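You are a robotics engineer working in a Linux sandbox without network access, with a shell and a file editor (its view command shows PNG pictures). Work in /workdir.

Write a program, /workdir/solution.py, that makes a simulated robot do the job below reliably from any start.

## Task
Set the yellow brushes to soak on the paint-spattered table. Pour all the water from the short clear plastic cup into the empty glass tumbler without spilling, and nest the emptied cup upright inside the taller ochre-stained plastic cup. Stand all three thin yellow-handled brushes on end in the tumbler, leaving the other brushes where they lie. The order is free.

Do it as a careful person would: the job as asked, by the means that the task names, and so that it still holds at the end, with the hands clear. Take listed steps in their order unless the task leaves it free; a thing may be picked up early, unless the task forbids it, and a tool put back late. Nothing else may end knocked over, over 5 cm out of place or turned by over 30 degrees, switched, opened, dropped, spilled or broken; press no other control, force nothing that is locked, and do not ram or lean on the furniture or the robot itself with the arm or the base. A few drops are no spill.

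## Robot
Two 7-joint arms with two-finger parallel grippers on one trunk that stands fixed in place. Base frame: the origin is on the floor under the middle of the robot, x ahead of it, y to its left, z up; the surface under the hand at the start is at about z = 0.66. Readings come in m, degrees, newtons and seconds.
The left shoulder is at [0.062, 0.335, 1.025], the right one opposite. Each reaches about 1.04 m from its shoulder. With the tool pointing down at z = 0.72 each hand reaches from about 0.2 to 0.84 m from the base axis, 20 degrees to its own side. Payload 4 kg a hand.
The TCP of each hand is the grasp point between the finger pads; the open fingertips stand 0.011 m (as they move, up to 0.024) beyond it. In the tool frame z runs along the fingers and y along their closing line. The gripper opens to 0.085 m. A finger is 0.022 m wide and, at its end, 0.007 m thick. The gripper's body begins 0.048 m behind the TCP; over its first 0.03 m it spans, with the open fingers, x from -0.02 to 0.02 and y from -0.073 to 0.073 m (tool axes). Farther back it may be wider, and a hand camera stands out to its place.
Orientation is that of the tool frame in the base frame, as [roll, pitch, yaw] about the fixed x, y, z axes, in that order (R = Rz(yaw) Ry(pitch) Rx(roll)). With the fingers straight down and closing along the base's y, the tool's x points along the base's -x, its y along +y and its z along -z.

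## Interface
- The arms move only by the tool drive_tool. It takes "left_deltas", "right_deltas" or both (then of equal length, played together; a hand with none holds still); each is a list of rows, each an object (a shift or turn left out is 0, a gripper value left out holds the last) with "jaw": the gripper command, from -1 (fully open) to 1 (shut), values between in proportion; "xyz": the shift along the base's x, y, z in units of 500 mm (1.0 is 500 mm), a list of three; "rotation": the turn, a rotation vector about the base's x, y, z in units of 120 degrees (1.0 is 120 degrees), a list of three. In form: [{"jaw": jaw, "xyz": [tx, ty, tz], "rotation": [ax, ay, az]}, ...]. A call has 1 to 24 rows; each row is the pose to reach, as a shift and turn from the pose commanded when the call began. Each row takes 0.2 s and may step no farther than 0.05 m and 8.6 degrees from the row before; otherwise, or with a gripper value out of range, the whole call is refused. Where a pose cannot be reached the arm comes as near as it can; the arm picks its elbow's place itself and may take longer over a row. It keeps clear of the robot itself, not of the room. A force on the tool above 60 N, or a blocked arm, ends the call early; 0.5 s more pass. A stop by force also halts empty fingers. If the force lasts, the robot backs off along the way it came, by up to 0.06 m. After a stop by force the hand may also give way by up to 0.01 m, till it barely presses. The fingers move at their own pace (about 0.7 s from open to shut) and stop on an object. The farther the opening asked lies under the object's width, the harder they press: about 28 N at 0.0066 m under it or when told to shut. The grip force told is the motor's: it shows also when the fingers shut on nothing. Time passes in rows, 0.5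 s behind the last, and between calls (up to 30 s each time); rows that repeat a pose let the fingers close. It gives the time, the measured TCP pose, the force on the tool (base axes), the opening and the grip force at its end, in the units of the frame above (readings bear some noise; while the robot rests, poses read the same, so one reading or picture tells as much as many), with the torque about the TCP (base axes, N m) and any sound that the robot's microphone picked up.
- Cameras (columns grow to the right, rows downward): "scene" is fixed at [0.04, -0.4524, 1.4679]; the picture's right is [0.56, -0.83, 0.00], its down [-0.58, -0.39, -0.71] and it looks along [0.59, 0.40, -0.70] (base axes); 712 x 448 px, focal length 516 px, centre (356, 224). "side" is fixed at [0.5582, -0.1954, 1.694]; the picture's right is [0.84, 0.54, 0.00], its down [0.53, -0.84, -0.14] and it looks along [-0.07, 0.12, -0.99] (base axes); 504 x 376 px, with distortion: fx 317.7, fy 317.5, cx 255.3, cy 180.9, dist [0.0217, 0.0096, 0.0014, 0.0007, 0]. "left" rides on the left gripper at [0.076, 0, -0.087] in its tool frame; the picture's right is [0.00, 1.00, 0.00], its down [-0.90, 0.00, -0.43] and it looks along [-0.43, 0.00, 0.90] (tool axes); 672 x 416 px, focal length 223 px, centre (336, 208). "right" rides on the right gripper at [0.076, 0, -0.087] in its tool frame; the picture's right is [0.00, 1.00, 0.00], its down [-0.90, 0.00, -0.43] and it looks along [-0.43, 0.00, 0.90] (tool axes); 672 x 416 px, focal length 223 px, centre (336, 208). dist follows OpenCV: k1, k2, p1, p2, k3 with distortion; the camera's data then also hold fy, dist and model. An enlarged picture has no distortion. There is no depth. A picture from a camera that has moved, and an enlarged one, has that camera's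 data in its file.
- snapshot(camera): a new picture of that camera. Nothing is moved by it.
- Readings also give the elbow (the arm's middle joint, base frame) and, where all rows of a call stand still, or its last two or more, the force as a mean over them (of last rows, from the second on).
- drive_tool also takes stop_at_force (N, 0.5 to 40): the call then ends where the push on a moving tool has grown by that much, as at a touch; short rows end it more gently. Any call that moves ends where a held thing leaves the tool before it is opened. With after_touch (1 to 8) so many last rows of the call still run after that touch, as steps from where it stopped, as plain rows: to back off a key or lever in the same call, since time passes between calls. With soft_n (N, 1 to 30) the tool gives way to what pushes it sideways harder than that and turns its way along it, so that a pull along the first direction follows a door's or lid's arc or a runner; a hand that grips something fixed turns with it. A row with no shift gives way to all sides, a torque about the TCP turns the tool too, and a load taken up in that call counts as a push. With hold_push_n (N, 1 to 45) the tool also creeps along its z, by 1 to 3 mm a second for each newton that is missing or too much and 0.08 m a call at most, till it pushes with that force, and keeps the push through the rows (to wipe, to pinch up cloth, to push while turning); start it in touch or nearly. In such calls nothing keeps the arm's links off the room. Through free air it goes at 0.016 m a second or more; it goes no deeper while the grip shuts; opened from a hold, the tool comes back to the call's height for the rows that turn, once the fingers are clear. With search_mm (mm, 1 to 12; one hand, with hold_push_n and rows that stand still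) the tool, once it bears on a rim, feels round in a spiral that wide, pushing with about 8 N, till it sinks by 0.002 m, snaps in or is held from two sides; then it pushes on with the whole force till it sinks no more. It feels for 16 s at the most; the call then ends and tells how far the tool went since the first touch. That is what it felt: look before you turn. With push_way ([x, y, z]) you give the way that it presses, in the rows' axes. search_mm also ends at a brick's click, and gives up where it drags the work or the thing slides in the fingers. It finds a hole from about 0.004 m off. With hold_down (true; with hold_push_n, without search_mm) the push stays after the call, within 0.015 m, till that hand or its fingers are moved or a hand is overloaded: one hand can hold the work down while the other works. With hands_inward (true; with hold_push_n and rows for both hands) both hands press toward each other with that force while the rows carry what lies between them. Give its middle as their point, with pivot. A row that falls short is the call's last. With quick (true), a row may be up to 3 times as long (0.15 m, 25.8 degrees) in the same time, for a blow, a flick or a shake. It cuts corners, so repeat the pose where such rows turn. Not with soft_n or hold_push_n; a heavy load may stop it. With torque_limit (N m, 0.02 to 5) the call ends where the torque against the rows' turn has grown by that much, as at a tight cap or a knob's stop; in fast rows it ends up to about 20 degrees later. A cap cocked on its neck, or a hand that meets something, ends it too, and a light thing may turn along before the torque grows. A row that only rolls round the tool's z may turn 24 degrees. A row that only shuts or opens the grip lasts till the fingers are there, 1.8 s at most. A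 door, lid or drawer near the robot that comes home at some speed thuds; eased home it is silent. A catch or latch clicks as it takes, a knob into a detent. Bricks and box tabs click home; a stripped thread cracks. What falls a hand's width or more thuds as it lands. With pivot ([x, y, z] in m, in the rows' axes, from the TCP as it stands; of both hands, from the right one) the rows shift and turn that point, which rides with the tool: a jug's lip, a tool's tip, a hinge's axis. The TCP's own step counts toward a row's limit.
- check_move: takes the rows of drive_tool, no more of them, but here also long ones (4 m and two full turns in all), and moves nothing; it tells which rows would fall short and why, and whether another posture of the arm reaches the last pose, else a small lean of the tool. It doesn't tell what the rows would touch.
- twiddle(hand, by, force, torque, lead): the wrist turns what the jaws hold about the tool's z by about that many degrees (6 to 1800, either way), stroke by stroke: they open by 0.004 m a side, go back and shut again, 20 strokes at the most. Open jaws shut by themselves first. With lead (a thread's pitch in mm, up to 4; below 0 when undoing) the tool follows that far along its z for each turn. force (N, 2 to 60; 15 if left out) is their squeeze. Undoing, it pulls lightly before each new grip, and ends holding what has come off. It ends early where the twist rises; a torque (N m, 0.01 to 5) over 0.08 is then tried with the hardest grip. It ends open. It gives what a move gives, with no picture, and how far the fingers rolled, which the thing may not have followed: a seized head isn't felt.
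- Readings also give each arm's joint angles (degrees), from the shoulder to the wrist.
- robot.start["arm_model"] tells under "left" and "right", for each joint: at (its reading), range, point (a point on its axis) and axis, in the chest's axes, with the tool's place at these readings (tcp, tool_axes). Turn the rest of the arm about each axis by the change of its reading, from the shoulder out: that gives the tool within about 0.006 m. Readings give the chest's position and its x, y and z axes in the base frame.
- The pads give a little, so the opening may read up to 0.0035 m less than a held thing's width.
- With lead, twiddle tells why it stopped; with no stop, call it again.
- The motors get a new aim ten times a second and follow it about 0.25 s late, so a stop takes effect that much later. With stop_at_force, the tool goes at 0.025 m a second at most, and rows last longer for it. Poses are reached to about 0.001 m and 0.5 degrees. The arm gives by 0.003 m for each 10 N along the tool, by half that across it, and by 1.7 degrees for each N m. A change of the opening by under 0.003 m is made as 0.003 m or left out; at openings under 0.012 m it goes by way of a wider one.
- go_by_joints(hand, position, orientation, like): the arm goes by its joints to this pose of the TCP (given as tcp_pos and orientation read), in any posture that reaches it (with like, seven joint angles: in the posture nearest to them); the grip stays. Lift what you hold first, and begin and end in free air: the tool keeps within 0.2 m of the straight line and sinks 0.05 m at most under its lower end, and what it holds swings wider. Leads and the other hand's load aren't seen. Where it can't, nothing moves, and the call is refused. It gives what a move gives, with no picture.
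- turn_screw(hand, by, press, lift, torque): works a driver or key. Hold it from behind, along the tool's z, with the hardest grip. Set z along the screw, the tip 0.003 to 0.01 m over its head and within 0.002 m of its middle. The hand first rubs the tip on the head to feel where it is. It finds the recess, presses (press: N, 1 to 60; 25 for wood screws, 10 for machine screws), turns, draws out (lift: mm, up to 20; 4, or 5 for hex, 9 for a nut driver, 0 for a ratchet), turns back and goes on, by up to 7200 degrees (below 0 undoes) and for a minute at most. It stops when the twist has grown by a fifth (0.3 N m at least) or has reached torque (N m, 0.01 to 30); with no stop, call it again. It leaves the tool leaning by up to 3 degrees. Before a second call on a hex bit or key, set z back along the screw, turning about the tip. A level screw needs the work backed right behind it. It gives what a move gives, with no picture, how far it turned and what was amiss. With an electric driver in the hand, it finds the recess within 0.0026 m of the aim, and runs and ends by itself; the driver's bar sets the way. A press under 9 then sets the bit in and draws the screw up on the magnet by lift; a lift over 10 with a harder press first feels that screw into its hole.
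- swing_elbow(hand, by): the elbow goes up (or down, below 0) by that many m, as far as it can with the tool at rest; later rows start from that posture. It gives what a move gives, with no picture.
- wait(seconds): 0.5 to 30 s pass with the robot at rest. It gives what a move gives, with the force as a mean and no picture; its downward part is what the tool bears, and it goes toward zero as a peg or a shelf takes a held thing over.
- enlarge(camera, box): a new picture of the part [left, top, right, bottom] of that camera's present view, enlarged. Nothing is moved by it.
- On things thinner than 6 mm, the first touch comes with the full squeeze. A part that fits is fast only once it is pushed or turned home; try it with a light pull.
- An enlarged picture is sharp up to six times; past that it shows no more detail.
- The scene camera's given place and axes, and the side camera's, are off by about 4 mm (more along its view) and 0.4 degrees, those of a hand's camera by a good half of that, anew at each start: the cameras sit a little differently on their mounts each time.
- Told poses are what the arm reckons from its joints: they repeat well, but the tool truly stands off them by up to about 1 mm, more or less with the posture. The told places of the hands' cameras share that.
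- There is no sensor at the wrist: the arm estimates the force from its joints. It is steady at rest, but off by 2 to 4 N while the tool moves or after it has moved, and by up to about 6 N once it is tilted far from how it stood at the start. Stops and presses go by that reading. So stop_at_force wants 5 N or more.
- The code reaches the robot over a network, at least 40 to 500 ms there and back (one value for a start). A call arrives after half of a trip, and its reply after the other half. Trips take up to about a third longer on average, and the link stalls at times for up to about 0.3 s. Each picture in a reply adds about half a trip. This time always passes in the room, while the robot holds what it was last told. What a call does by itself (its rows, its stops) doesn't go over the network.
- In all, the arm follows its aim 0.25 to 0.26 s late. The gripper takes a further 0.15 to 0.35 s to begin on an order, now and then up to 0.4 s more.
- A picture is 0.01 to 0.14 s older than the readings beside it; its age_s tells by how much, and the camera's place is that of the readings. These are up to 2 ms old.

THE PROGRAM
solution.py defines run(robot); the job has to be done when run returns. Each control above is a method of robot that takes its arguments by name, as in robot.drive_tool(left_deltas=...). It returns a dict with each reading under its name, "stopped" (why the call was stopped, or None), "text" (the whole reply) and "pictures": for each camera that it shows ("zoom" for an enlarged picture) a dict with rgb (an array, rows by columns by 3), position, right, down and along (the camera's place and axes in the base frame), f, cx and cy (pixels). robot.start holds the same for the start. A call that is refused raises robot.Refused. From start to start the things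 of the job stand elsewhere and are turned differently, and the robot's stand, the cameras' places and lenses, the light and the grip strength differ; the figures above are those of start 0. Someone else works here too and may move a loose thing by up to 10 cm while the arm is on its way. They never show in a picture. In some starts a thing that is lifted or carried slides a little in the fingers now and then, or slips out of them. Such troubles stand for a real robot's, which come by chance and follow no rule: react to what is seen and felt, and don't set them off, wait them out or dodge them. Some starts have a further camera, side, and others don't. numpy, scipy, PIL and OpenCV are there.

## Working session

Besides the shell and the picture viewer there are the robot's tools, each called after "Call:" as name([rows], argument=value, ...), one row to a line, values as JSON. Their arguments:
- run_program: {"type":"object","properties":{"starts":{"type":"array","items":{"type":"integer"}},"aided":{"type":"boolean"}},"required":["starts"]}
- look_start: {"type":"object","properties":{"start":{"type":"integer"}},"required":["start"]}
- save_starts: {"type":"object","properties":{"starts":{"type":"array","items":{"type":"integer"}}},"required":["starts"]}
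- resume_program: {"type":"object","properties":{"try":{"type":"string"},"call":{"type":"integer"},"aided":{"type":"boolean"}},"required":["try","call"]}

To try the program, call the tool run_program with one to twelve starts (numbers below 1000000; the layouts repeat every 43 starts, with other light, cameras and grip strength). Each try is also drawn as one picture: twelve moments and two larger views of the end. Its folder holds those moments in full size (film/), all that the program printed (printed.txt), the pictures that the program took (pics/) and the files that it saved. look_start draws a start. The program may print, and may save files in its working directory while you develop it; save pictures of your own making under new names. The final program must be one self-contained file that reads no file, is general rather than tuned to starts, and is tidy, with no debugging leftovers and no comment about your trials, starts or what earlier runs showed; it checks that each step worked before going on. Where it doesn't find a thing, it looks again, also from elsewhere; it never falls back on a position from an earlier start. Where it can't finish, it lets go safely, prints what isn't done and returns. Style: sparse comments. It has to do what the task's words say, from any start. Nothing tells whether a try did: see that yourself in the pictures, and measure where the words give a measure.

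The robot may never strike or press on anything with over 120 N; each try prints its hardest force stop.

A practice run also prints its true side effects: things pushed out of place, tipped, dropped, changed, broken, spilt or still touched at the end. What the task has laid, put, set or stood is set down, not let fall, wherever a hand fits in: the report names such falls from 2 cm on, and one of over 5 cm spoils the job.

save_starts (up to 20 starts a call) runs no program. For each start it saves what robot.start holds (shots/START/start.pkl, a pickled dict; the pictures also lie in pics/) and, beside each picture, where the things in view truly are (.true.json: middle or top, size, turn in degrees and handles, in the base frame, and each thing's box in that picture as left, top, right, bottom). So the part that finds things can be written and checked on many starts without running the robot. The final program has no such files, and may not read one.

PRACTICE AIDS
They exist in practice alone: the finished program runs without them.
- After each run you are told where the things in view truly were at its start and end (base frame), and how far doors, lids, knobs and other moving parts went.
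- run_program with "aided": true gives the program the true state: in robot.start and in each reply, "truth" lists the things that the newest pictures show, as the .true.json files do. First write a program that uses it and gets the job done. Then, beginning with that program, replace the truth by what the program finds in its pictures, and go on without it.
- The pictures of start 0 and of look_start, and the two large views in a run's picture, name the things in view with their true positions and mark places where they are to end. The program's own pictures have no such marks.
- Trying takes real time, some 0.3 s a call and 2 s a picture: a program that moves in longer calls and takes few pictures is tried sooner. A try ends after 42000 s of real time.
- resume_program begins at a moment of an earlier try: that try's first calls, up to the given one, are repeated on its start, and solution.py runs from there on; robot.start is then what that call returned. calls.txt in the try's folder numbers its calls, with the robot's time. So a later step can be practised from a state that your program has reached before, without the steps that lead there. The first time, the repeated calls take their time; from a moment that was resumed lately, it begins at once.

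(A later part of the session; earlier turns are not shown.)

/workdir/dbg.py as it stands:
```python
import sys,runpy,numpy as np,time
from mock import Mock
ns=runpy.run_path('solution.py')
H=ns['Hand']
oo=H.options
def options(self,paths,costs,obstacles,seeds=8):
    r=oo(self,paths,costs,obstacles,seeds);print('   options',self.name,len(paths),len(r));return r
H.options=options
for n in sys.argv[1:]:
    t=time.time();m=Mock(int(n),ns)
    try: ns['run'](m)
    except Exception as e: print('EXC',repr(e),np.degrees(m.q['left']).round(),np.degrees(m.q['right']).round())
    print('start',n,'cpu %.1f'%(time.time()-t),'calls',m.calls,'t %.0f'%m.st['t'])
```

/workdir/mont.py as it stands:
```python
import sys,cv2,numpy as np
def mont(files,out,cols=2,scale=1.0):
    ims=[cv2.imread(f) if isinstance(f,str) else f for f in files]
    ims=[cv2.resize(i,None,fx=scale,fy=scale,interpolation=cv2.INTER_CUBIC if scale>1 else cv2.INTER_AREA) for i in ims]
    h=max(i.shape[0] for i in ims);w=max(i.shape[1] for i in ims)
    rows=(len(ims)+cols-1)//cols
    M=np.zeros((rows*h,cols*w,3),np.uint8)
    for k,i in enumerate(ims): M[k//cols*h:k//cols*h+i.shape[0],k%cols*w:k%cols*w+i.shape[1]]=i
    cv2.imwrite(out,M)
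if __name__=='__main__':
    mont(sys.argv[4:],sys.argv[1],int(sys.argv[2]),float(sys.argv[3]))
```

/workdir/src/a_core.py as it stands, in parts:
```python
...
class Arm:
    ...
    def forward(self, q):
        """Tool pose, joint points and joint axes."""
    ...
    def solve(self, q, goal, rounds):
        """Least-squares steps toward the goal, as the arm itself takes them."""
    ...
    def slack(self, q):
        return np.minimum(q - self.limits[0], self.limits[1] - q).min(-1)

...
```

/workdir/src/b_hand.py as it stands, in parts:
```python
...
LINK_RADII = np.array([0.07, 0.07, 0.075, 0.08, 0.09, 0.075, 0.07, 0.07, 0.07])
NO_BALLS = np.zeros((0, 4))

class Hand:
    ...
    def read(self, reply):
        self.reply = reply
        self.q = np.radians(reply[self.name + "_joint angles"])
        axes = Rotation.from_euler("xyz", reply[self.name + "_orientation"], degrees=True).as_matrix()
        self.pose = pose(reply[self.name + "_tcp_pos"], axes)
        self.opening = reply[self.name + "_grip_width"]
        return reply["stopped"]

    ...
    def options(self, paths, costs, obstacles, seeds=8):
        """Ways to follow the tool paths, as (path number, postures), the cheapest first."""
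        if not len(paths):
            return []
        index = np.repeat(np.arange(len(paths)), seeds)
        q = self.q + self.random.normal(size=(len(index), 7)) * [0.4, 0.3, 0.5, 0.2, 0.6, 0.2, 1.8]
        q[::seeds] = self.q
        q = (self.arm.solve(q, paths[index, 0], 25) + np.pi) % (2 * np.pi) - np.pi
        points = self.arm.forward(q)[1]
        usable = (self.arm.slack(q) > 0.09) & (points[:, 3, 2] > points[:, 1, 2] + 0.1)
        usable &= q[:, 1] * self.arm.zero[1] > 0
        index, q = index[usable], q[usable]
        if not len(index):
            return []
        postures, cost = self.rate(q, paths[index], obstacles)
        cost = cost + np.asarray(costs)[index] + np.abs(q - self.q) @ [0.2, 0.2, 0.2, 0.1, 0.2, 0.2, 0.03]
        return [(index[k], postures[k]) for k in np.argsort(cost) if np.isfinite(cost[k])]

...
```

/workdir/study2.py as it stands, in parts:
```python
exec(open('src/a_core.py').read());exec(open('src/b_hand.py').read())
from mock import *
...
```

```bash
cd /workdir && python3 - <<'E'
s=open('src/b_hand.py').read()
old=s[s.index("        q = self.q + self.random.normal(size=(len(index), 7))"):s.index("        index, q = index[usable], q[usable]")]
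new='''        q = self.random.uniform(*SEED_RANGE, (len(index), 7))
        toward = paths[index, 0, :2, 3] - self.arm.points[0, :2]
        q[:, 0] += np.arctan2(toward[:, 1], toward[:, 0])
        q[::seeds] = self.q
        q = (self.arm.solve(q, paths[index, 0], 25) + np.pi) % (2 * np.pi) - np.pi
        points = self.arm.forward(q)[1]
        usable = (self.arm.slack(q) > 0.09) & (points[:, 3, 2] > points[:, 1, 2] + 0.1) & (q[:, 1] > 0)
'''
s=s.replace(old,new)
s=s.replace("NO_BALLS =","SEED_RANGE = np.radians([[-50, 20, -60, 70, -110, -90, -170], [30, 55, 30, 120, 110, 90, 170]])\nNO_BALLS =",1)
open('src/b_hand.py','w').write(s)
E
./mk.sh a_core.py b_hand.py c_plan.py devlib.py x2.py && python3 dbg.py 1 3 4 5 6 21 28 32 2>&1 | grep -v "err \[" | grep -v "touch\|now" | sed 's/np.float64//g'
```

```text
   options left 45 158
   options right 12 59
   options right 12 78
   options right 41 14
41 (array([180.,  32.,  60.,  60.]), 1, (0.012), (0.011))
   options right 9 43
((330.0), (0.008))
   options right 12 65
   options right 19 201
brush 0.26 ((0.14), (0.0), (0.04)) [ 35.  42.  -7. 103.   8.  36.  -6.]
   options right 61 93
  stand (array([-10.,  20.]), (0.019)) [ 18.  45.  16. 127.  52. -80. -20.]
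   options right 12 65
   options right 9 97
brush 0.193 ((0.14), (0.0), (0.017)) [ 31.  40.   1. 108.  -1.  33.  16.]
   options right 39 53
  stand (array([-50.,   0.]), (0.015)) [ 43.  46. -17. 121. -63. -80.  19.]
   options right 12 66
   options right 6 50
brush 0.168 ((0.14), (0.0), (0.08)) [  -7.   41.  -31.  117. -141.  -33.  -34.]
   options right 20 28
  stand (array([-80.,  20.]), (0.018)) [ 45.  49. -19. 114. -73. -85.  17.]
   options right 12 69
start 1 cpu 7.6 calls 147 t 113
   options left 45 158
   options right 12 59
   options right 12 79
   options right 45 12
45 (array([195.,  32.,  60.,  60.]), 1, (0.013), (0.011))
   options right 9 44
((325.0), (0.009))
   options right 12 72
   options right 24 239
brush 0.26 ((0.14), (0.0), (0.064)) [ 24.  45. -30. 105.  34.  39. 142.]
   options right 58 73
  stand (array([-10., -40.]), (0.029)) [ 49.  48. -14. 122. -66. -84.  23.]
   options right 12 64
   options right 8 75
brush 0.193 ((0.125), (0.0), (0.012)) [   4.   46.  -40.  110. -135.  -41.  155.]
   options right 35 46
  stand (array([-60.,   0.]), (0.009)) [ 46.  50. -19. 116. -75. -86.  19.]
   options right 12 67
   options right 3 27
brush 0.168 ((0.125), (0.0), (0.002)) [ -8.  53. -49. 103.  52.  50. -22.]
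   options right 14 19
  stand (array([-90.,   0.]), (0.01)) [  74.   59.   26.   85.   55.   73. -135.]
   options right 12 68
start 3 cpu 7.4 calls 151 t 119
   options left 45 158
   options right 12 61
   options right 12 79
   options right 41 16
41 (array([195.,  32.,  60.,  60.]), 1, (0.017), (0.011))
   options right 9 39
((325.0), (0.009))
   options right 12 65
   options right 24 252
brush 0.26 ((0.14), (0.0), (0.01)) [ 33.  37.  -7. 114.   9.  29.  -2.]
   options right 67 101
  stand (array([20.,  0.]), (0.022)) [ 23.  47.  27. 121.  62. -85. -23.]
   options right 12 70
   options right 12 113
brush 0.193 ((0.14), (0.0), (0.061)) [ 52.  36.  27. 122. 146. -29.  50.]
   options right 37 41
  stand (array([-50.,   0.]), (0.016)) [ 51.  45.  -8. 119. -65. -74.  17.]
   options right 12 64
   options right 4 37
brush 0.168 ((0.14), (0.0), (0.008)) [  -7.   55.  -51.  100. -127.  -52.  158.]
   options right 18 30
  stand (array([-20., -40.]), (0.009)) [ 50.  53. -17. 105. -77. -87.  35.]
   options right 12 69
start 4 cpu 7.0 calls 149 t 116
   options left 45 75
   options right 12 41
   options right 12 76
   options right 30 4
30 (array([345., -32., 120., -30.]), 0, (0.012), (0.011))
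   options right 8 22
((55.0), (0.009))
   options right 12 48
   options right 24 130
brush 0.26 ((0.125), (0.0), (0.019)) [ 10.  38. -33. 126.  45.  28. 150.]
   options right 53 41
  stand (array([-70.,   0.]), (0.018)) [ 52.  49. -22. 121. -91. -92.  12.]
   options right 12 37
   options right 12 38
brush 0.193 ((0.125), (-12.0), (0.045)) [  41.   34.   21.  130.  -13.   30. -143.]
   options right 2 4
  stand (array([-100.,    0.]), (0.012)) [  83.   68.   34.   89.   45.   81. -140.]
   options right 12 39
   options right 3 30
brush 0.168 ((0.125), (0.0), (0.005)) [ 22.  36.  22. 120. -28.  28.  30.]
   options right 15 4
  stand (array([-40., -20.]), (0.012)) [ 59.  47. -11. 128. -83. -84.  11.]
   options right 12 29
start 5 cpu 13.4 calls 153 t 121
   options left 45 158
   options right 12 61
   options right 12 80
   options right 73 31
73 (array([195.,  32.,  60.,  60.]), 1, (0.031), (0.011))
   options right 9 47
((330.0), (0.008))
   options right 12 70
   options right 24 258
brush 0.26 ((0.14), (0.0), (0.021)) [ 32.  38.  -9. 114.  11.  29.  -4.]
   options right 67 103
  stand (array([20.,  0.]), (0.022)) [ 21.  46.  23. 121.  62. -83. -22.]
   options right 12 58
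   options right 8 90
brush 0.193 ((0.125), (0.0), (0.012)) [  75.   67.   78.  109.  109.  -72. -123.]
   options right 34 37
  stand (array([-50.,   0.]), (0.009)) [ 59.  47.   3. 120. -66. -68.  12.]
   options right 12 57
   options right 3 24
brush 0.168 ((0.125), (0.0), (0.011)) [  -9.   48.  -38.  103. -139.  -44.  131.]
   options right 16 20
  stand (array([-80.,  20.]), (0.014)) [ 70.  50.  14. 113. -82. -63.  12.]
   options right 12 69
start 6 cpu 8.1 calls 152 t 120
   options left 45 8
   options right 12 72
   options right 12 34
   options right 31 2
31 (array([180.,  32.,  90.,  60.]), 1, (0.013), (0.01))
   options right 9 17
((355.0), (0.007))
   options right 12 73
   options right 24 213
brush 0.26 ((0.14), (0.0), (0.039)) [  46.   47.   -1.   89.    1.   44. -152.]
   options right 62 121
  stand (array([-20.,   0.]), (0.032)) [ 40.  51.  -3.  98.  36. -49. -16.]
   options right 12 69
   options right 8 87
brush 0.193 ((0.14), (0.0), (0.017)) [51. 58.  9. 63. -9. 60. 48.]
   options right 30 67
  stand (array([10.,  0.]), (0.016)) [  38.   61.   14.   72. -102.   73.  129.]
   options right 12 67
   options right 6 50
brush 0.168 ((0.14), (0.0), (0.091)) [  48.   58.   14.   64.  -14.   60. -141.]
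   options right 21 33
  stand (array([-50.,   0.]), (0.015)) [ 41.  55. -31. 100. -28. -59.  36.]
   options right 12 84
start 21 cpu 8.2 calls 146 t 111
   options left 45 7
   options right 12 72
   options right 12 34
   options right 71 2
71 (array([ 45., -32., 210., -30.]), 0, (0.006), (0.01))
   options right 8 27
((10.0), (0.007))
   options right 12 66
   options right 19 190
brush 0.26 ((0.155), (0.0), (0.03)) [  70.   57.   37.   77.  144.  -58. -117.]
   options right 55 143
  stand (array([0., 0.]), (0.046)) [ 52.  55.  34.  92.  59. -80. -46.]
   options right 12 72
   options right 8 78
brush 0.193 ((0.125), (0.0), (0.014)) [  70.   66.   57.   71.  126.  -71. -119.]
   options right 32 68
  stand (array([-30.,   0.]), (0.011)) [ 76.  57.  44. 112.  20. -67. -42.]
   options right 12 67
   options right 1 11
brush 0.168 ((0.125), (-12.0), (0.007)) [  56.   72.   57.   51.  114.  -72. -120.]
   options right 7 15
  stand (array([ 30., -40.]), (0.017)) [ 24.  64. -16. 102.  52. -71.   7.]
   options right 12 78
start 28 cpu 7.3 calls 143 t 106
   options left 45 1
   options right 12 72
   options right 12 27
   options right 73 2
73 (array([ 30., -32., 210.,   0.]), 0, (0.006), (0.008))
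   options right 8 43
((15.0), (0.008))
   options right 12 69
   options right 19 176
brush 0.26 ((0.14), (0.0), (0.035)) [51. 51.  1. 79. -1. 50. 40.]
   options right 63 125
  stand (array([-10.,   0.]), (0.032)) [ 32.  51. -12. 101.  51. -49. -16.]
   options right 12 70
   options right 8 85
brush 0.193 ((0.125), (0.0), (0.013)) [ 40.  58. -15.  65.  15.  58.  34.]
   options right 33 54
  stand (array([-40.,   0.]), (0.011)) [ 52.  50.  -9. 110. -11. -57.  11.]
   options right 12 65
   options right 6 61
brush 0.168 ((0.14), (0.0), (0.033)) [42. 62. -5. 54.  5. 64. 35.]
   options right 23 35
  stand (array([ 20., -20.]), (0.018)) [ 20.  56. -26.  95.  71. -43. -16.]
   options right 12 75
start 32 cpu 9.9 calls 157 t 127
```

Call:
run_program(starts=[0,1,21], aided=true)

```text
start 0: the program ran to its end; ended at 198 s after 150 calls; force stops 0; side effects: none; picture: runs/008_start0/film.png
truly, at the start (base frame, m): plastic water cup middle [0.658, -0.163, 0.699], turned -135.0 degrees; brush glass middle [0.594, -0.071, 0.71], turned -135.0 degrees; ochre-stained cup middle [0.711, -0.35, 0.796], turned -135.0 degrees; fine brush middle [0.439, -0.105, 0.663], turned -136.0 degrees; fine brush middle [0.453, -0.196, 0.663], turned 23.0 degrees; fine brush middle [0.533, -0.237, 0.663], turned 26.0 degrees; waterfall panel middle [0.571, -0.522, 1.274], turned -135.0 degrees; pale lily slat middle [0.672, 0.261, 0.981], turned -45.0 degrees; square-headed lily slat middle [0.612, 0.321, 0.982], turned -45.0 degrees; grape slat middle [0.734, 0.198, 0.98], turned -45.0 degrees; coppered lily slat middle [0.554, 0.378, 0.979], turned -45.0 degrees; oval painted panel middle [0.834, -0.258, 1.15], turned -135.0 degrees; water lily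 slat middle [0.498, 0.434, 0.979], turned -45.0 degrees; fine brush middle [0.745, -0.216, 0.849], turned 32.0 degrees; dark green pot lid middle [0.547, -0.437, 0.736], turned -137.0 degrees; red ochre pot lid middle [0.589, -0.395, 0.736], turned -134.0 degrees
truly, at the end (base frame, m): plastic water cup middle [0.71, -0.35, 0.8], turned -75.0 degrees; brush glass middle [0.594, -0.071, 0.71], turned -135.0 degrees; ochre-stained cup middle [0.71, -0.35, 0.796], turned -135.0 degrees; fine brush middle [0.621, -0.038, 0.782], turned -126.0 degrees; fine brush middle [0.453, -0.197, 0.663], turned 23.0 degrees; fine brush middle [0.603, -0.087, 0.743], turned 138.0 degrees; coppered lily slat middle [0.554, 0.378, 0.979], turned -45.0 degrees; square-headed lily slat middle [0.612, 0.321, 0.982], turned -45.0 degrees; fine brush middle [0.745, -0.216, 0.849], turned 32.0 degrees; water lily slat middle [0.498, 0.434, 0.979], turned -45.0 degrees; picture card middle [0.782, -0.191, 0.845], turned -135.0 degrees; pale lily slat middle [0.672, 0.261, 0.981], turned -45.0 degrees; laurel slat middle [0.443, 0.488, 0.976], turned -45.0 degrees; oval painted panel middle [0.834, -0.258, 1.15], turned -135.0 degrees; green earth pot lid middle [0.673, -0.311, 0.736], turned -133.0 degrees; wicker basket middle [0.781, -0.198, 0.792], turned -133.0 degrees
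28.5 w 0.0068 27.2 err [-1.  0.  1.] tilt 1
over t 30.8 w 0.0068 27.4 err [-1.  1.  2.] tilt 2
tilt28 t 34.1 w 0.0068 27.3 err [-2.  0.  1.] tilt 28
tilt56 t 37.1 w 0.0068 27.8 err [-1.  1.  2.] tilt 57
tilt84 t 40.2 w 0.0068 27.2 err [-2.  1.  2.] tilt 84
tilt112 t 43.3 w 0.0068 27.6 err [-2.  0.  1.] tilt 113
back t 50.3 w 0.0068 27.3 err [-2.  1.  2.] tilt 1
(np.float64(55.0), np.float64(0.009))
prenest t 58.5 w 0.0068 27.4 err [-2.  1.  1.] tilt 29
above t 60.8 w 0.0068 26.8 err [-1.  1.  2.] tilt 29
in t 64.3 w 0.0068 27.8 err [-1.  1.  1.] tilt 1
brush 0.26 (np.float64(0.14), np.float64(0.0), np.float64(0.04)) [ 21.  42. -15. 105.  17.  36.  -2.]
touch stopped in row 5 (right hand): the force on the tool changed dz -0.5 [1.0, -1.0, 0.5]
  bgrip t 90.6 w 0.0053 25.8 err [ 0. -0.  0.] (0, [0.659, 0.666])
  blift t 92.7 w 0.0053 25.4 err [ 0. -0.  1.] (0, [0.75, 0.756])
  stand (array([10.,  0.]), np.float64(0.032)) [ 25.  47.  30. 123.  53. -85. -24.]
  babove t 101.9 w 0.0053 25.4 err [1. 0. 1.] (76, [0.805, 1.058])
  bin t 105.1 w 0.0053 25.1 err [ 1. -1.  1.] (68, [0.673, 0.916])
  now [(0.26, [0.025, 0.034, 0.122], 58, 0.671)]
brush 0.193 (np.float64(0.14), np.float64(0.0), np.float64(0.047)) [ 42.  38.  34. 121. 140. -32.  44.]
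touch stopped in row 5 (right hand): the force on the tool changed dz -0.4 [0.5, -0.5, 0.3]
  bgrip t 130.2 w 0.0 23.2 err [ 2. -2.  4.] (62, [0.658, 0.667])
  blift t 132.3 w 0.0 22.8 err [-1. -1. 87.] (60, [0.658, 0.667])
  stand (array([-50.,   0.]), np.float64(0.015)) [ 51.  44.   2. 121. -58. -66.  12.]
  babove t 147.6 w 0.0 22.7 err [-265.  136.  -88.] (60, [0.658, 0.667])
  bin t 150.5 w 0.0 22.9 err [-133.  138. -105.] (60, [0.658, 0.667])
  now [(0.26, [0.025, 0.034, 0.122], 58, 0.671), (0.193, [-0.141, -0.126, 0.003], 60, 0.658)]
brush 0.168 (np.float64(0.14), np.float64(0.0), np.float64(0.072)) [ -17.   47.  -40.  109. -135.  -42.  -24.]
touch stopped in row 5 (right hand): the force on the tool changed dz -0.5 [1.6, -1.0, 0.5]
  bgrip t 176.4 w 0.0047 24.6 err [-0.  0.  1.] (4, [0.659, 0.668])
  blift t 178.5 w 0.0047 24.7 err [-0.  0.  0.] (4, [0.749, 0.757])
  stand (array([-80.,   0.]), np.float64(0.015)) [ 50.  54.  -8.  91. -94. -84.  36.]
  babove t 185.3 w 0.0047 24.4 err [-0.  1.  0.] (75, [0.805, 0.968])
  bin t 188.3 w 0.0047 25.0 err [0. 0. 0.] (75, [0.674, 0.837])
  now [(0.26, [0.027, 0.033, 0.122], 58, 0.671), (0.193, [-0.141, -0.126, 0.003], 60, 0.658), (0.168, [0.009, -0.016, 0.083], 58, 0.67)]

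start 1: the program crashed; ended at 187 s after 107 calls; force stops 0; side effects: brush was dropped, not set down; picture: runs/008_start1/film.png
truly, at the start (base frame, m): plastic water cup middle [0.622, -0.127, 0.699], turned -135.0 degrees; brush glass middle [0.561, -0.047, 0.71], turned -82.0 degrees; ochre-stained cup middle [0.675, -0.315, 0.796], turned -135.0 degrees; fine brush middle [0.409, -0.044, 0.663], turned -140.0 degrees; fine brush middle [0.407, -0.138, 0.663], turned -135.0 degrees; fine brush middle [0.488, -0.216, 0.663], turned 17.0 degrees; waterfall panel middle [0.536, -0.487, 1.274], turned -135.0 degrees; pale lily slat middle [0.636, 0.296, 0.981], turned -45.0 degrees; grape slat middle [0.699, 0.233, 0.98], turned -45.0 degrees; square-headed lily slat middle [0.576, 0.356, 0.982], turned -45.0 degrees; coppered lily slat middle [0.518, 0.413, 0.979], turned -45.0 degrees; water lily slat middle [0.462, 0.469, 0.979], turned -45.0 degrees; oval painted panel middle [0.798, -0.223, 1.15], turned -135.0 degrees; paint rag middle [0.558, 0.087, 0.678], its own corners [[0.489, 0.135, 0.658], [0.566, 0.02, 0.662], [0.615, 0.035, 0.664], [0.547, 0.152, 0.661]], 35% lying open; round painted panel middle [0.434, -0.598, 0.82], turned -135.0 degrees; dark green pot lid middle [0.512, -0.402, 0.736], turned -137.0 degrees
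truly, at the end (base frame, m): plastic water cup middle [0.675, -0.321, 0.808], turned -173.0 degrees; brush glass middle [0.561, -0.047, 0.71], turned -82.0 degrees; ochre-stained cup middle [0.675, -0.321, 0.796], turned -124.0 degrees; fine brush middle [0.59, -0.016, 0.781], turned -133.0 degrees; fine brush middle [0.67, -0.012, 0.667], turned 166.0 degrees; fine brush middle [0.488, -0.216, 0.663], turned 17.0 degrees; fine brush middle [0.709, -0.181, 0.849], turned 32.0 degrees; picture card middle [0.747, -0.155, 0.845], turned -135.0 degrees; wicker basket middle [0.745, -0.163, 0.792], turned -133.0 degrees; coppered lily slat middle [0.518, 0.413, 0.979], turned -45.0 degrees; square-headed lily slat middle [0.576, 0.356, 0.982], turned -45.0 degrees; rinsing mug middle [0.66, 0.08, 0.696], turned 90.0 degrees; water lily slat middle [0.462, 0.469, 0.979], turned -45.0 degrees; paint rag middle [0.558, 0.087, 0.678], its own corners [[0.489, 0.135, 0.658], [0.566, 0.02, 0.662], [0.615, 0.035, 0.664], [0.547, 0.152, 0.661]], 35% lying open; dark blue pot lid middle [0.692, -0.221, 0.736], turned -137.0 degrees; fine brush middle [0.801, -0.2, 0.849], turned 44.0 degrees
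([180.,  32.,  60.,  60.]), 1, np.float64(0.012), np.float64(0.011))
astride t 38.1 w 0.024 0.0 err [ 1. -0. -1.] tilt 0
grip t 40.1 w 0.0067 42.2 err [-1.  0.  1.] tilt 1
lift1 t 42.0 w 0.0067 42.4 err [-1.  0.  1.] tilt 1
lift2 t 45.0 w 0.0067 42.4 err [-1.  0.  1.] tilt 1
over t 48.8 w 0.0067 42.3 err [-1.  1.  1.] tilt 1
tilt28 t 53.4 w 0.0065 42.1 err [-4.  1.  3.] tilt 29
tilt56 t 57.0 w 0.0065 41.6 err [-4.  1.  3.] tilt 56
tilt84 t 60.6 w 0.0065 41.2 err [-3.  1.  4.] tilt 84
tilt112 t 64.2 w 0.0065 41.8 err [-4.  1.  4.] tilt 112
back t 71.9 w 0.0065 41.1 err [-6.  1.  6.] tilt 7
(np.float64(330.0), np.float64(0.008))
prenest t 82.6 w 0.006 41.5 err [-6. -0.  5.] tilt 37
above t 85.8 w 0.006 40.8 err [-6.  0.  5.] tilt 36
in t 89.8 w 0.006 41.1 err [-7.  1.  6.] tilt 9
brush 0.26 (np.float64(0.14), np.float64(0.0), np.float64(0.04)) [ 31.  42. -13. 103.  14.  36. -12.]
touch stopped in row 5 (right hand): the force on the tool changed dz -0.1 [-0.1, 0.6, 1.2]
  bgrip t 121.1 w 0.0053 40.3 err [1. 0. 1.] (0, [0.659, 0.666])
  blift t 123.7 w 0.0053 40.2 err [ 1. -1.  2.] (0, [0.749, 0.756])
  stand (array([-10.,  20.]), np.float64(0.019)) [ 15.  44.  13. 127.  52. -78. -18.]
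  babove t 133.8 w 0.0053 40.3 err [1. 0. 2.] (76, [0.805, 1.059])
  bin t 137.7 w 0.0053 40.0 err [ 0. -1.  1.] (69, [0.673, 0.916])
  now [(0.26, [0.031, 0.028, 0.122], 61, 0.67)]
brush 0.193 (np.float64(0.14), np.float64(0.0), np.float64(0.017)) [ 30.  40.  -1. 108.   2.  33.  13.]
touch stopped in row 5 (right hand): the force on the tool changed dz 0.2 [-0.6, 1.5, 0.8]
  bgrip t 171.3 w 0.0045 39.1 err [-0.  0.  1.] (0, [0.659, 0.666])
  blift t 173.9 w 0.0045 38.5 err [-1. -1.  2.] (1, [0.748, 0.755])
  stand (array([-50.,   0.]), np.float64(0.015)) [ 44.  46. -15. 121. -63. -78.  18.]
  babove t 184.7 w 0.0045 38.7 err [-1.  0.  1.] (76, [0.803, 0.991])
Traceback (most recent call last):
  File "solution.py", line 486, in run
    try: job(robot)
         ~~~^^^^^^^
  File "solution.py", line 649, in job
    H.move(P[1:5],step=0.015);bshow('bin')
    ~~~~~~^^^^^^^^^^^^^^^^^^^
  File "solution.py", line 376, in move
    raise Failed(stop)
<run_path>.Failed: stopped in row 3 (right hand): the held thing left the tool; the commanded pose is now the measured one

start 21: the program crashed; ended at 73 s after 44 calls; force stops 0; side effects: water cup is still touched; picture: runs/008_start21/film.png
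truly, at the start (base frame, m): plastic water cup middle [0.63, 0.25, 0.699], turned -90.0 degrees; brush glass middle [0.52, 0.27, 0.71], turned -90.0 degrees; ochre-stained cup middle [0.8, 0.155, 0.796], turned -90.0 degrees; fine brush middle [0.425, 0.063, 0.663], turned 75.0 degrees; fine brush middle [0.485, 0.09, 0.663], turned -90.0 degrees; fine brush middle [0.547, 0.137, 0.663], turned 72.0 degrees; grape slat middle [0.429, 0.559, 0.98], turned 0.0 degrees; pale lily slat middle [0.341, 0.559, 0.981], turned 0.0 degrees; square-headed lily slat middle [0.256, 0.559, 0.982], turned 0.0 degrees; coppered lily slat middle [0.174, 0.559, 0.979], turned 0.0 degrees; water lily slat middle [0.095, 0.559, 0.979], turned 0.0 degrees; oval painted panel middle [0.822, 0.306, 1.15], turned -90.0 degrees; fine brush middle [0.73, 0.273, 0.849], turned 77.0 degrees
truly, at the end (base frame, m): plastic water cup middle [0.597, 0.281, 0.913], turned -64.0 degrees; brush glass middle [0.52, 0.27, 0.71], turned -90.0 degrees; ochre-stained cup middle [0.8, 0.155, 0.796], turned -90.0 degrees; fine brush middle [0.425, 0.063, 0.663], turned 75.0 degrees; fine brush middle [0.485, 0.09, 0.663], turned -90.0 degrees; fine brush middle [0.547, 0.137, 0.663], turned 72.0 degrees; fine brush middle [0.73, 0.273, 0.849], turned 77.0 degrees; picture card middle [0.738, 0.318, 0.845], turned -90.0 degrees; wicker basket middle [0.742, 0.312, 0.792], turned -88.0 degrees; fine brush middle [0.808, 0.325, 0.849], turned 89.0 degrees; dark blue pot lid middle [0.746, 0.233, 0.736], turned -92.0 degrees; green earth pot lid middle [0.746, 0.156, 0.736], turned -88.0 degrees; oval painted panel middle [0.822, 0.306, 1.15], turned -90.0 degrees; dark blue paint pot middle [0.746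, 0.233, 0.706], turned -92.0 degrees; red paint pot middle [0.746, 0.292, 0.706], turned -89.0 degrees; violet pot lid middle [0.746, 0.097, 0.736], turned -91.0 degrees
31 (array([180.,  32.,  90.,  60.]), 1, np.float64(0.013), np.float64(0.01))
astride t 34.7 w 0.0245 0.0 err [-0. -0. -0.] tilt 0
grip t 36.5 w 0.0066 34.0 err [-1.  1. -0.] tilt 1
lift1 t 38.3 w 0.0066 34.2 err [-1.  0.  0.] tilt 1
lift2 t 41.2 w 0.0066 34.5 err [-1.  0.  1.] tilt 2
over t 44.6 w 0.0066 34.3 err [-1. -1. -0.] tilt 2
tilt28 t 48.6 w 0.0066 34.9 err [-1. -0.  1.] tilt 28
tilt56 t 51.9 w 0.0066 34.2 err [-1. -1.  1.] tilt 56
tilt84 t 55.2 w 0.0066 34.4 err [-2. -0.  1.] tilt 83
tilt112 t 58.6 w 0.0066 34.8 err [-2.  1.  0.] tilt 112
back t 66.0 w 0.0066 34.5 err [-1.  0.  1.] tilt 1
Traceback (most recent call last):
  File "solution.py", line 486, in run
    try: job(robot)
         ~~~^^^^^^^
  File "solution.py", line 586, in job
    k=H.begin(np.array(paths),costs,obs);print(info[k]);P=paths[k]
  File "solution.py", line 342, in begin
    self.travel(route)
    ~~~~~~~~~~~^^^^^^^
  File "solution.py", line 331, in travel
    stop = self.read(self.robot.go_by_joints(
                     ~~~~~~~~~~~~~~~~~~~~~~~^
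Refused: it found no way there; nothing moved
```

View /workdir/runs/008_start1/film.png

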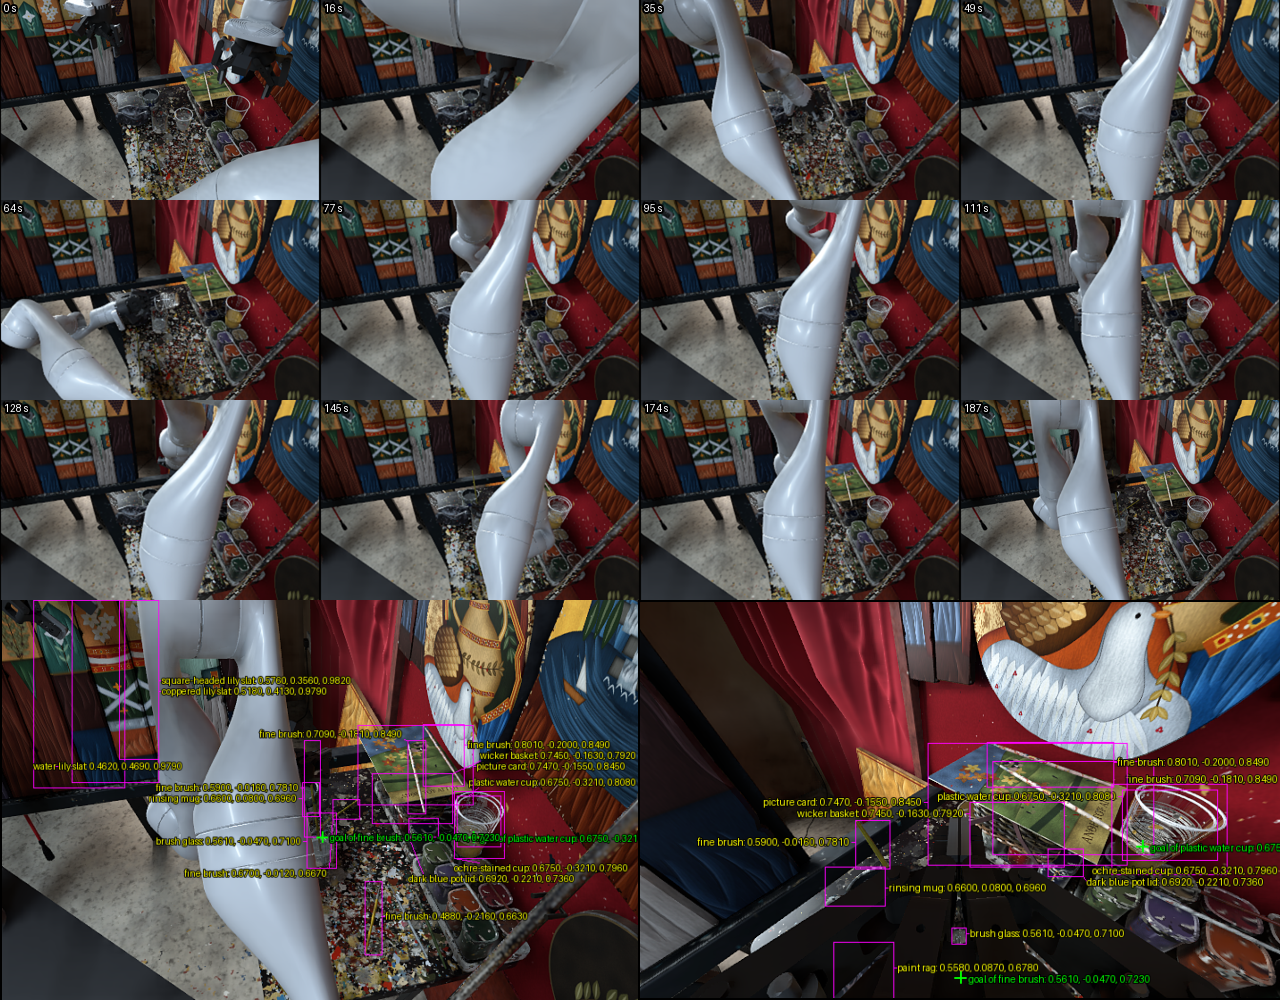

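```bash
cd /workdir && ls runs/008_start1 runs/008_start1/film; cat runs/008_start1/calls.txt | cut -c1-150 | tail -40; head -5 runs/008_start1/printed.txt
```

```text
runs/008_start1:
calls.txt
film
film.png
pics
printed.txt
solution.py

runs/008_start1/film:
00_0s.png
01_16s.png
02_35s.png
03_49s.png
04_64s.png
05_77s.png
06_95s.png
07_111s.png
08_128s.png
09_145s.png
10_174s.png
11_187s.png
68 121.4 s snapshot
69 123.7 s drive_tool
70 124.0 s snapshot
71 127.9 s go_by_joints
72 130.8 s go_by_joints
73 133.8 s go_by_joints
74 134.0 s snapshot
75 134.4 s enlarge
76 137.7 s drive_tool
77 138.0 s snapshot
78 138.4 s enlarge
79 140.3 s drive_tool
80 142.3 s drive_tool
81 142.6 s enlarge
82 143.0 s snapshot
83 145.3 s drive_tool
84 148.6 s go_by_joints
85 151.2 s go_by_joints
86 154.0 s go_by_joints
87 156.9 s go_by_joints
88 157.2 s snapshot
89 161.0 s go_by_joints
90 161.3 s snapshot
91 161.7 s enlarge
92 164.2 s drive_tool
93 166.4 s drive_tool
94 166.7 s snapshot
95 168.5 s drive_tool
96 169.9 s drive_tool
97 171.3 s drive_tool
98 171.6 s snapshot
99 173.9 s drive_tool
100 174.1 s snapshot
101 177.7 s go_by_joints
102 180.3 s go_by_joints
103 182.9 s go_by_joints
104 184.7 s go_by_joints
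105 185.0 s snapshot
106 185.4 s enlarge
107 186.7 s drive_tool
41 (array([180.,  32.,  60.,  60.]), 1, np.float64(0.012), np.float64(0.011))
astride t 38.1 w 0.024 0.0 err [ 1. -0. -1.] tilt 0
grip t 40.1 w 0.0067 42.2 err [-1.  0.  1.] tilt 1
lift1 t 42.0 w 0.0067 42.4 err [-1.  0.  1.] tilt 1
lift2 t 45.0 w 0.0067 42.4 err [-1.  0.  1.] tilt 1
```

```bash
cd /workdir && ls -la runs/008_start0 | head; ls runs/008_start1/pics | grep png | tail -32 | tr '\n' ' '; P=runs/008_start1/pics; python3 mont.py v/a.png 2 0.95 $(ls $P/*.png | tail -2) $(ls $P/081*.png $P/082*.png $P/078*.png $P/077*.png)
```

```text
total 2088
drwxr-xr-x  4 agent agent    4096 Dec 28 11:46 .
drwxr-xr-x 10 agent agent    4096 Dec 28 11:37 ..
-rw-r--r--  1 agent agent    3189 Jan  1  1970 calls.txt
drwxr-xr-x  2 agent agent    4096 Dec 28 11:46 film
-rw-r--r--  1 agent agent 2073391 Jan  1  1970 film.png
drwxr-xr-x  2 agent agent    4096 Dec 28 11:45 pics
-rw-r--r--  1 agent agent    2742 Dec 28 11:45 printed.txt
-rw-r--r--  1 agent agent   32776 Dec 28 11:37 solution.py
037_zoom.png 038_zoom.png 040_right.png 043_right.png 045_right.png 048_right.png 052_right.png 058_right.png 059_zoom.png 061_right.png 064_right.png 068_zoom.png 072_right.png 076_right.png 077_zoom.png 080_right.png 085_right.png 087_right.png 092_right.png 093_zoom.png 096_right.png 097_zoom.png 100_zoom.png 101_right.png 109_right.png 111_right.png 112_zoom.png 116_right.png 120_right.png 123_right.png 129_right.png 130_zoom.png ls: cannot access 'runs/008_start1/pics/081*.png': No such file or directory
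ls: cannot access 'runs/008_start1/pics/082*.png': No such file or directory
ls: cannot access 'runs/008_start1/pics/078*.png': No such file or directory
```

```bash
cd /workdir && P=runs/008_start1/pics; ls $P | head -20 | tr '\n' ' '; cat $P/130_zoom.json; python3 mont.py v/a.png 2 0.95 $P/129_right.png $P/130_zoom.png $P/092_right.png $P/093_zoom.png $P/097_zoom.png $P/100_zoom.png
```

```text
000_left.json 000_left.png 000_right.json 000_right.png 000_scene.json 000_scene.png 000_side.json 000_side.png 011_right.json 011_right.png 012_zoom.json 012_zoom.png 013_zoom.json 013_zoom.png 014_zoom.json 014_zoom.png 015_zoom.json 015_zoom.png 017_right.json 017_right.png {"position": [0.391, 0.2856, 1.2887], "right": [-0.9074, -0.4202, 0.0021], "down": [-0.3965, 0.8545, -0.3357], "along": [0.1392, -0.3055, -0.9419], "f": 556.0, "cx": 362.2, "cy": 518.1, "age_s": 0.034}
```

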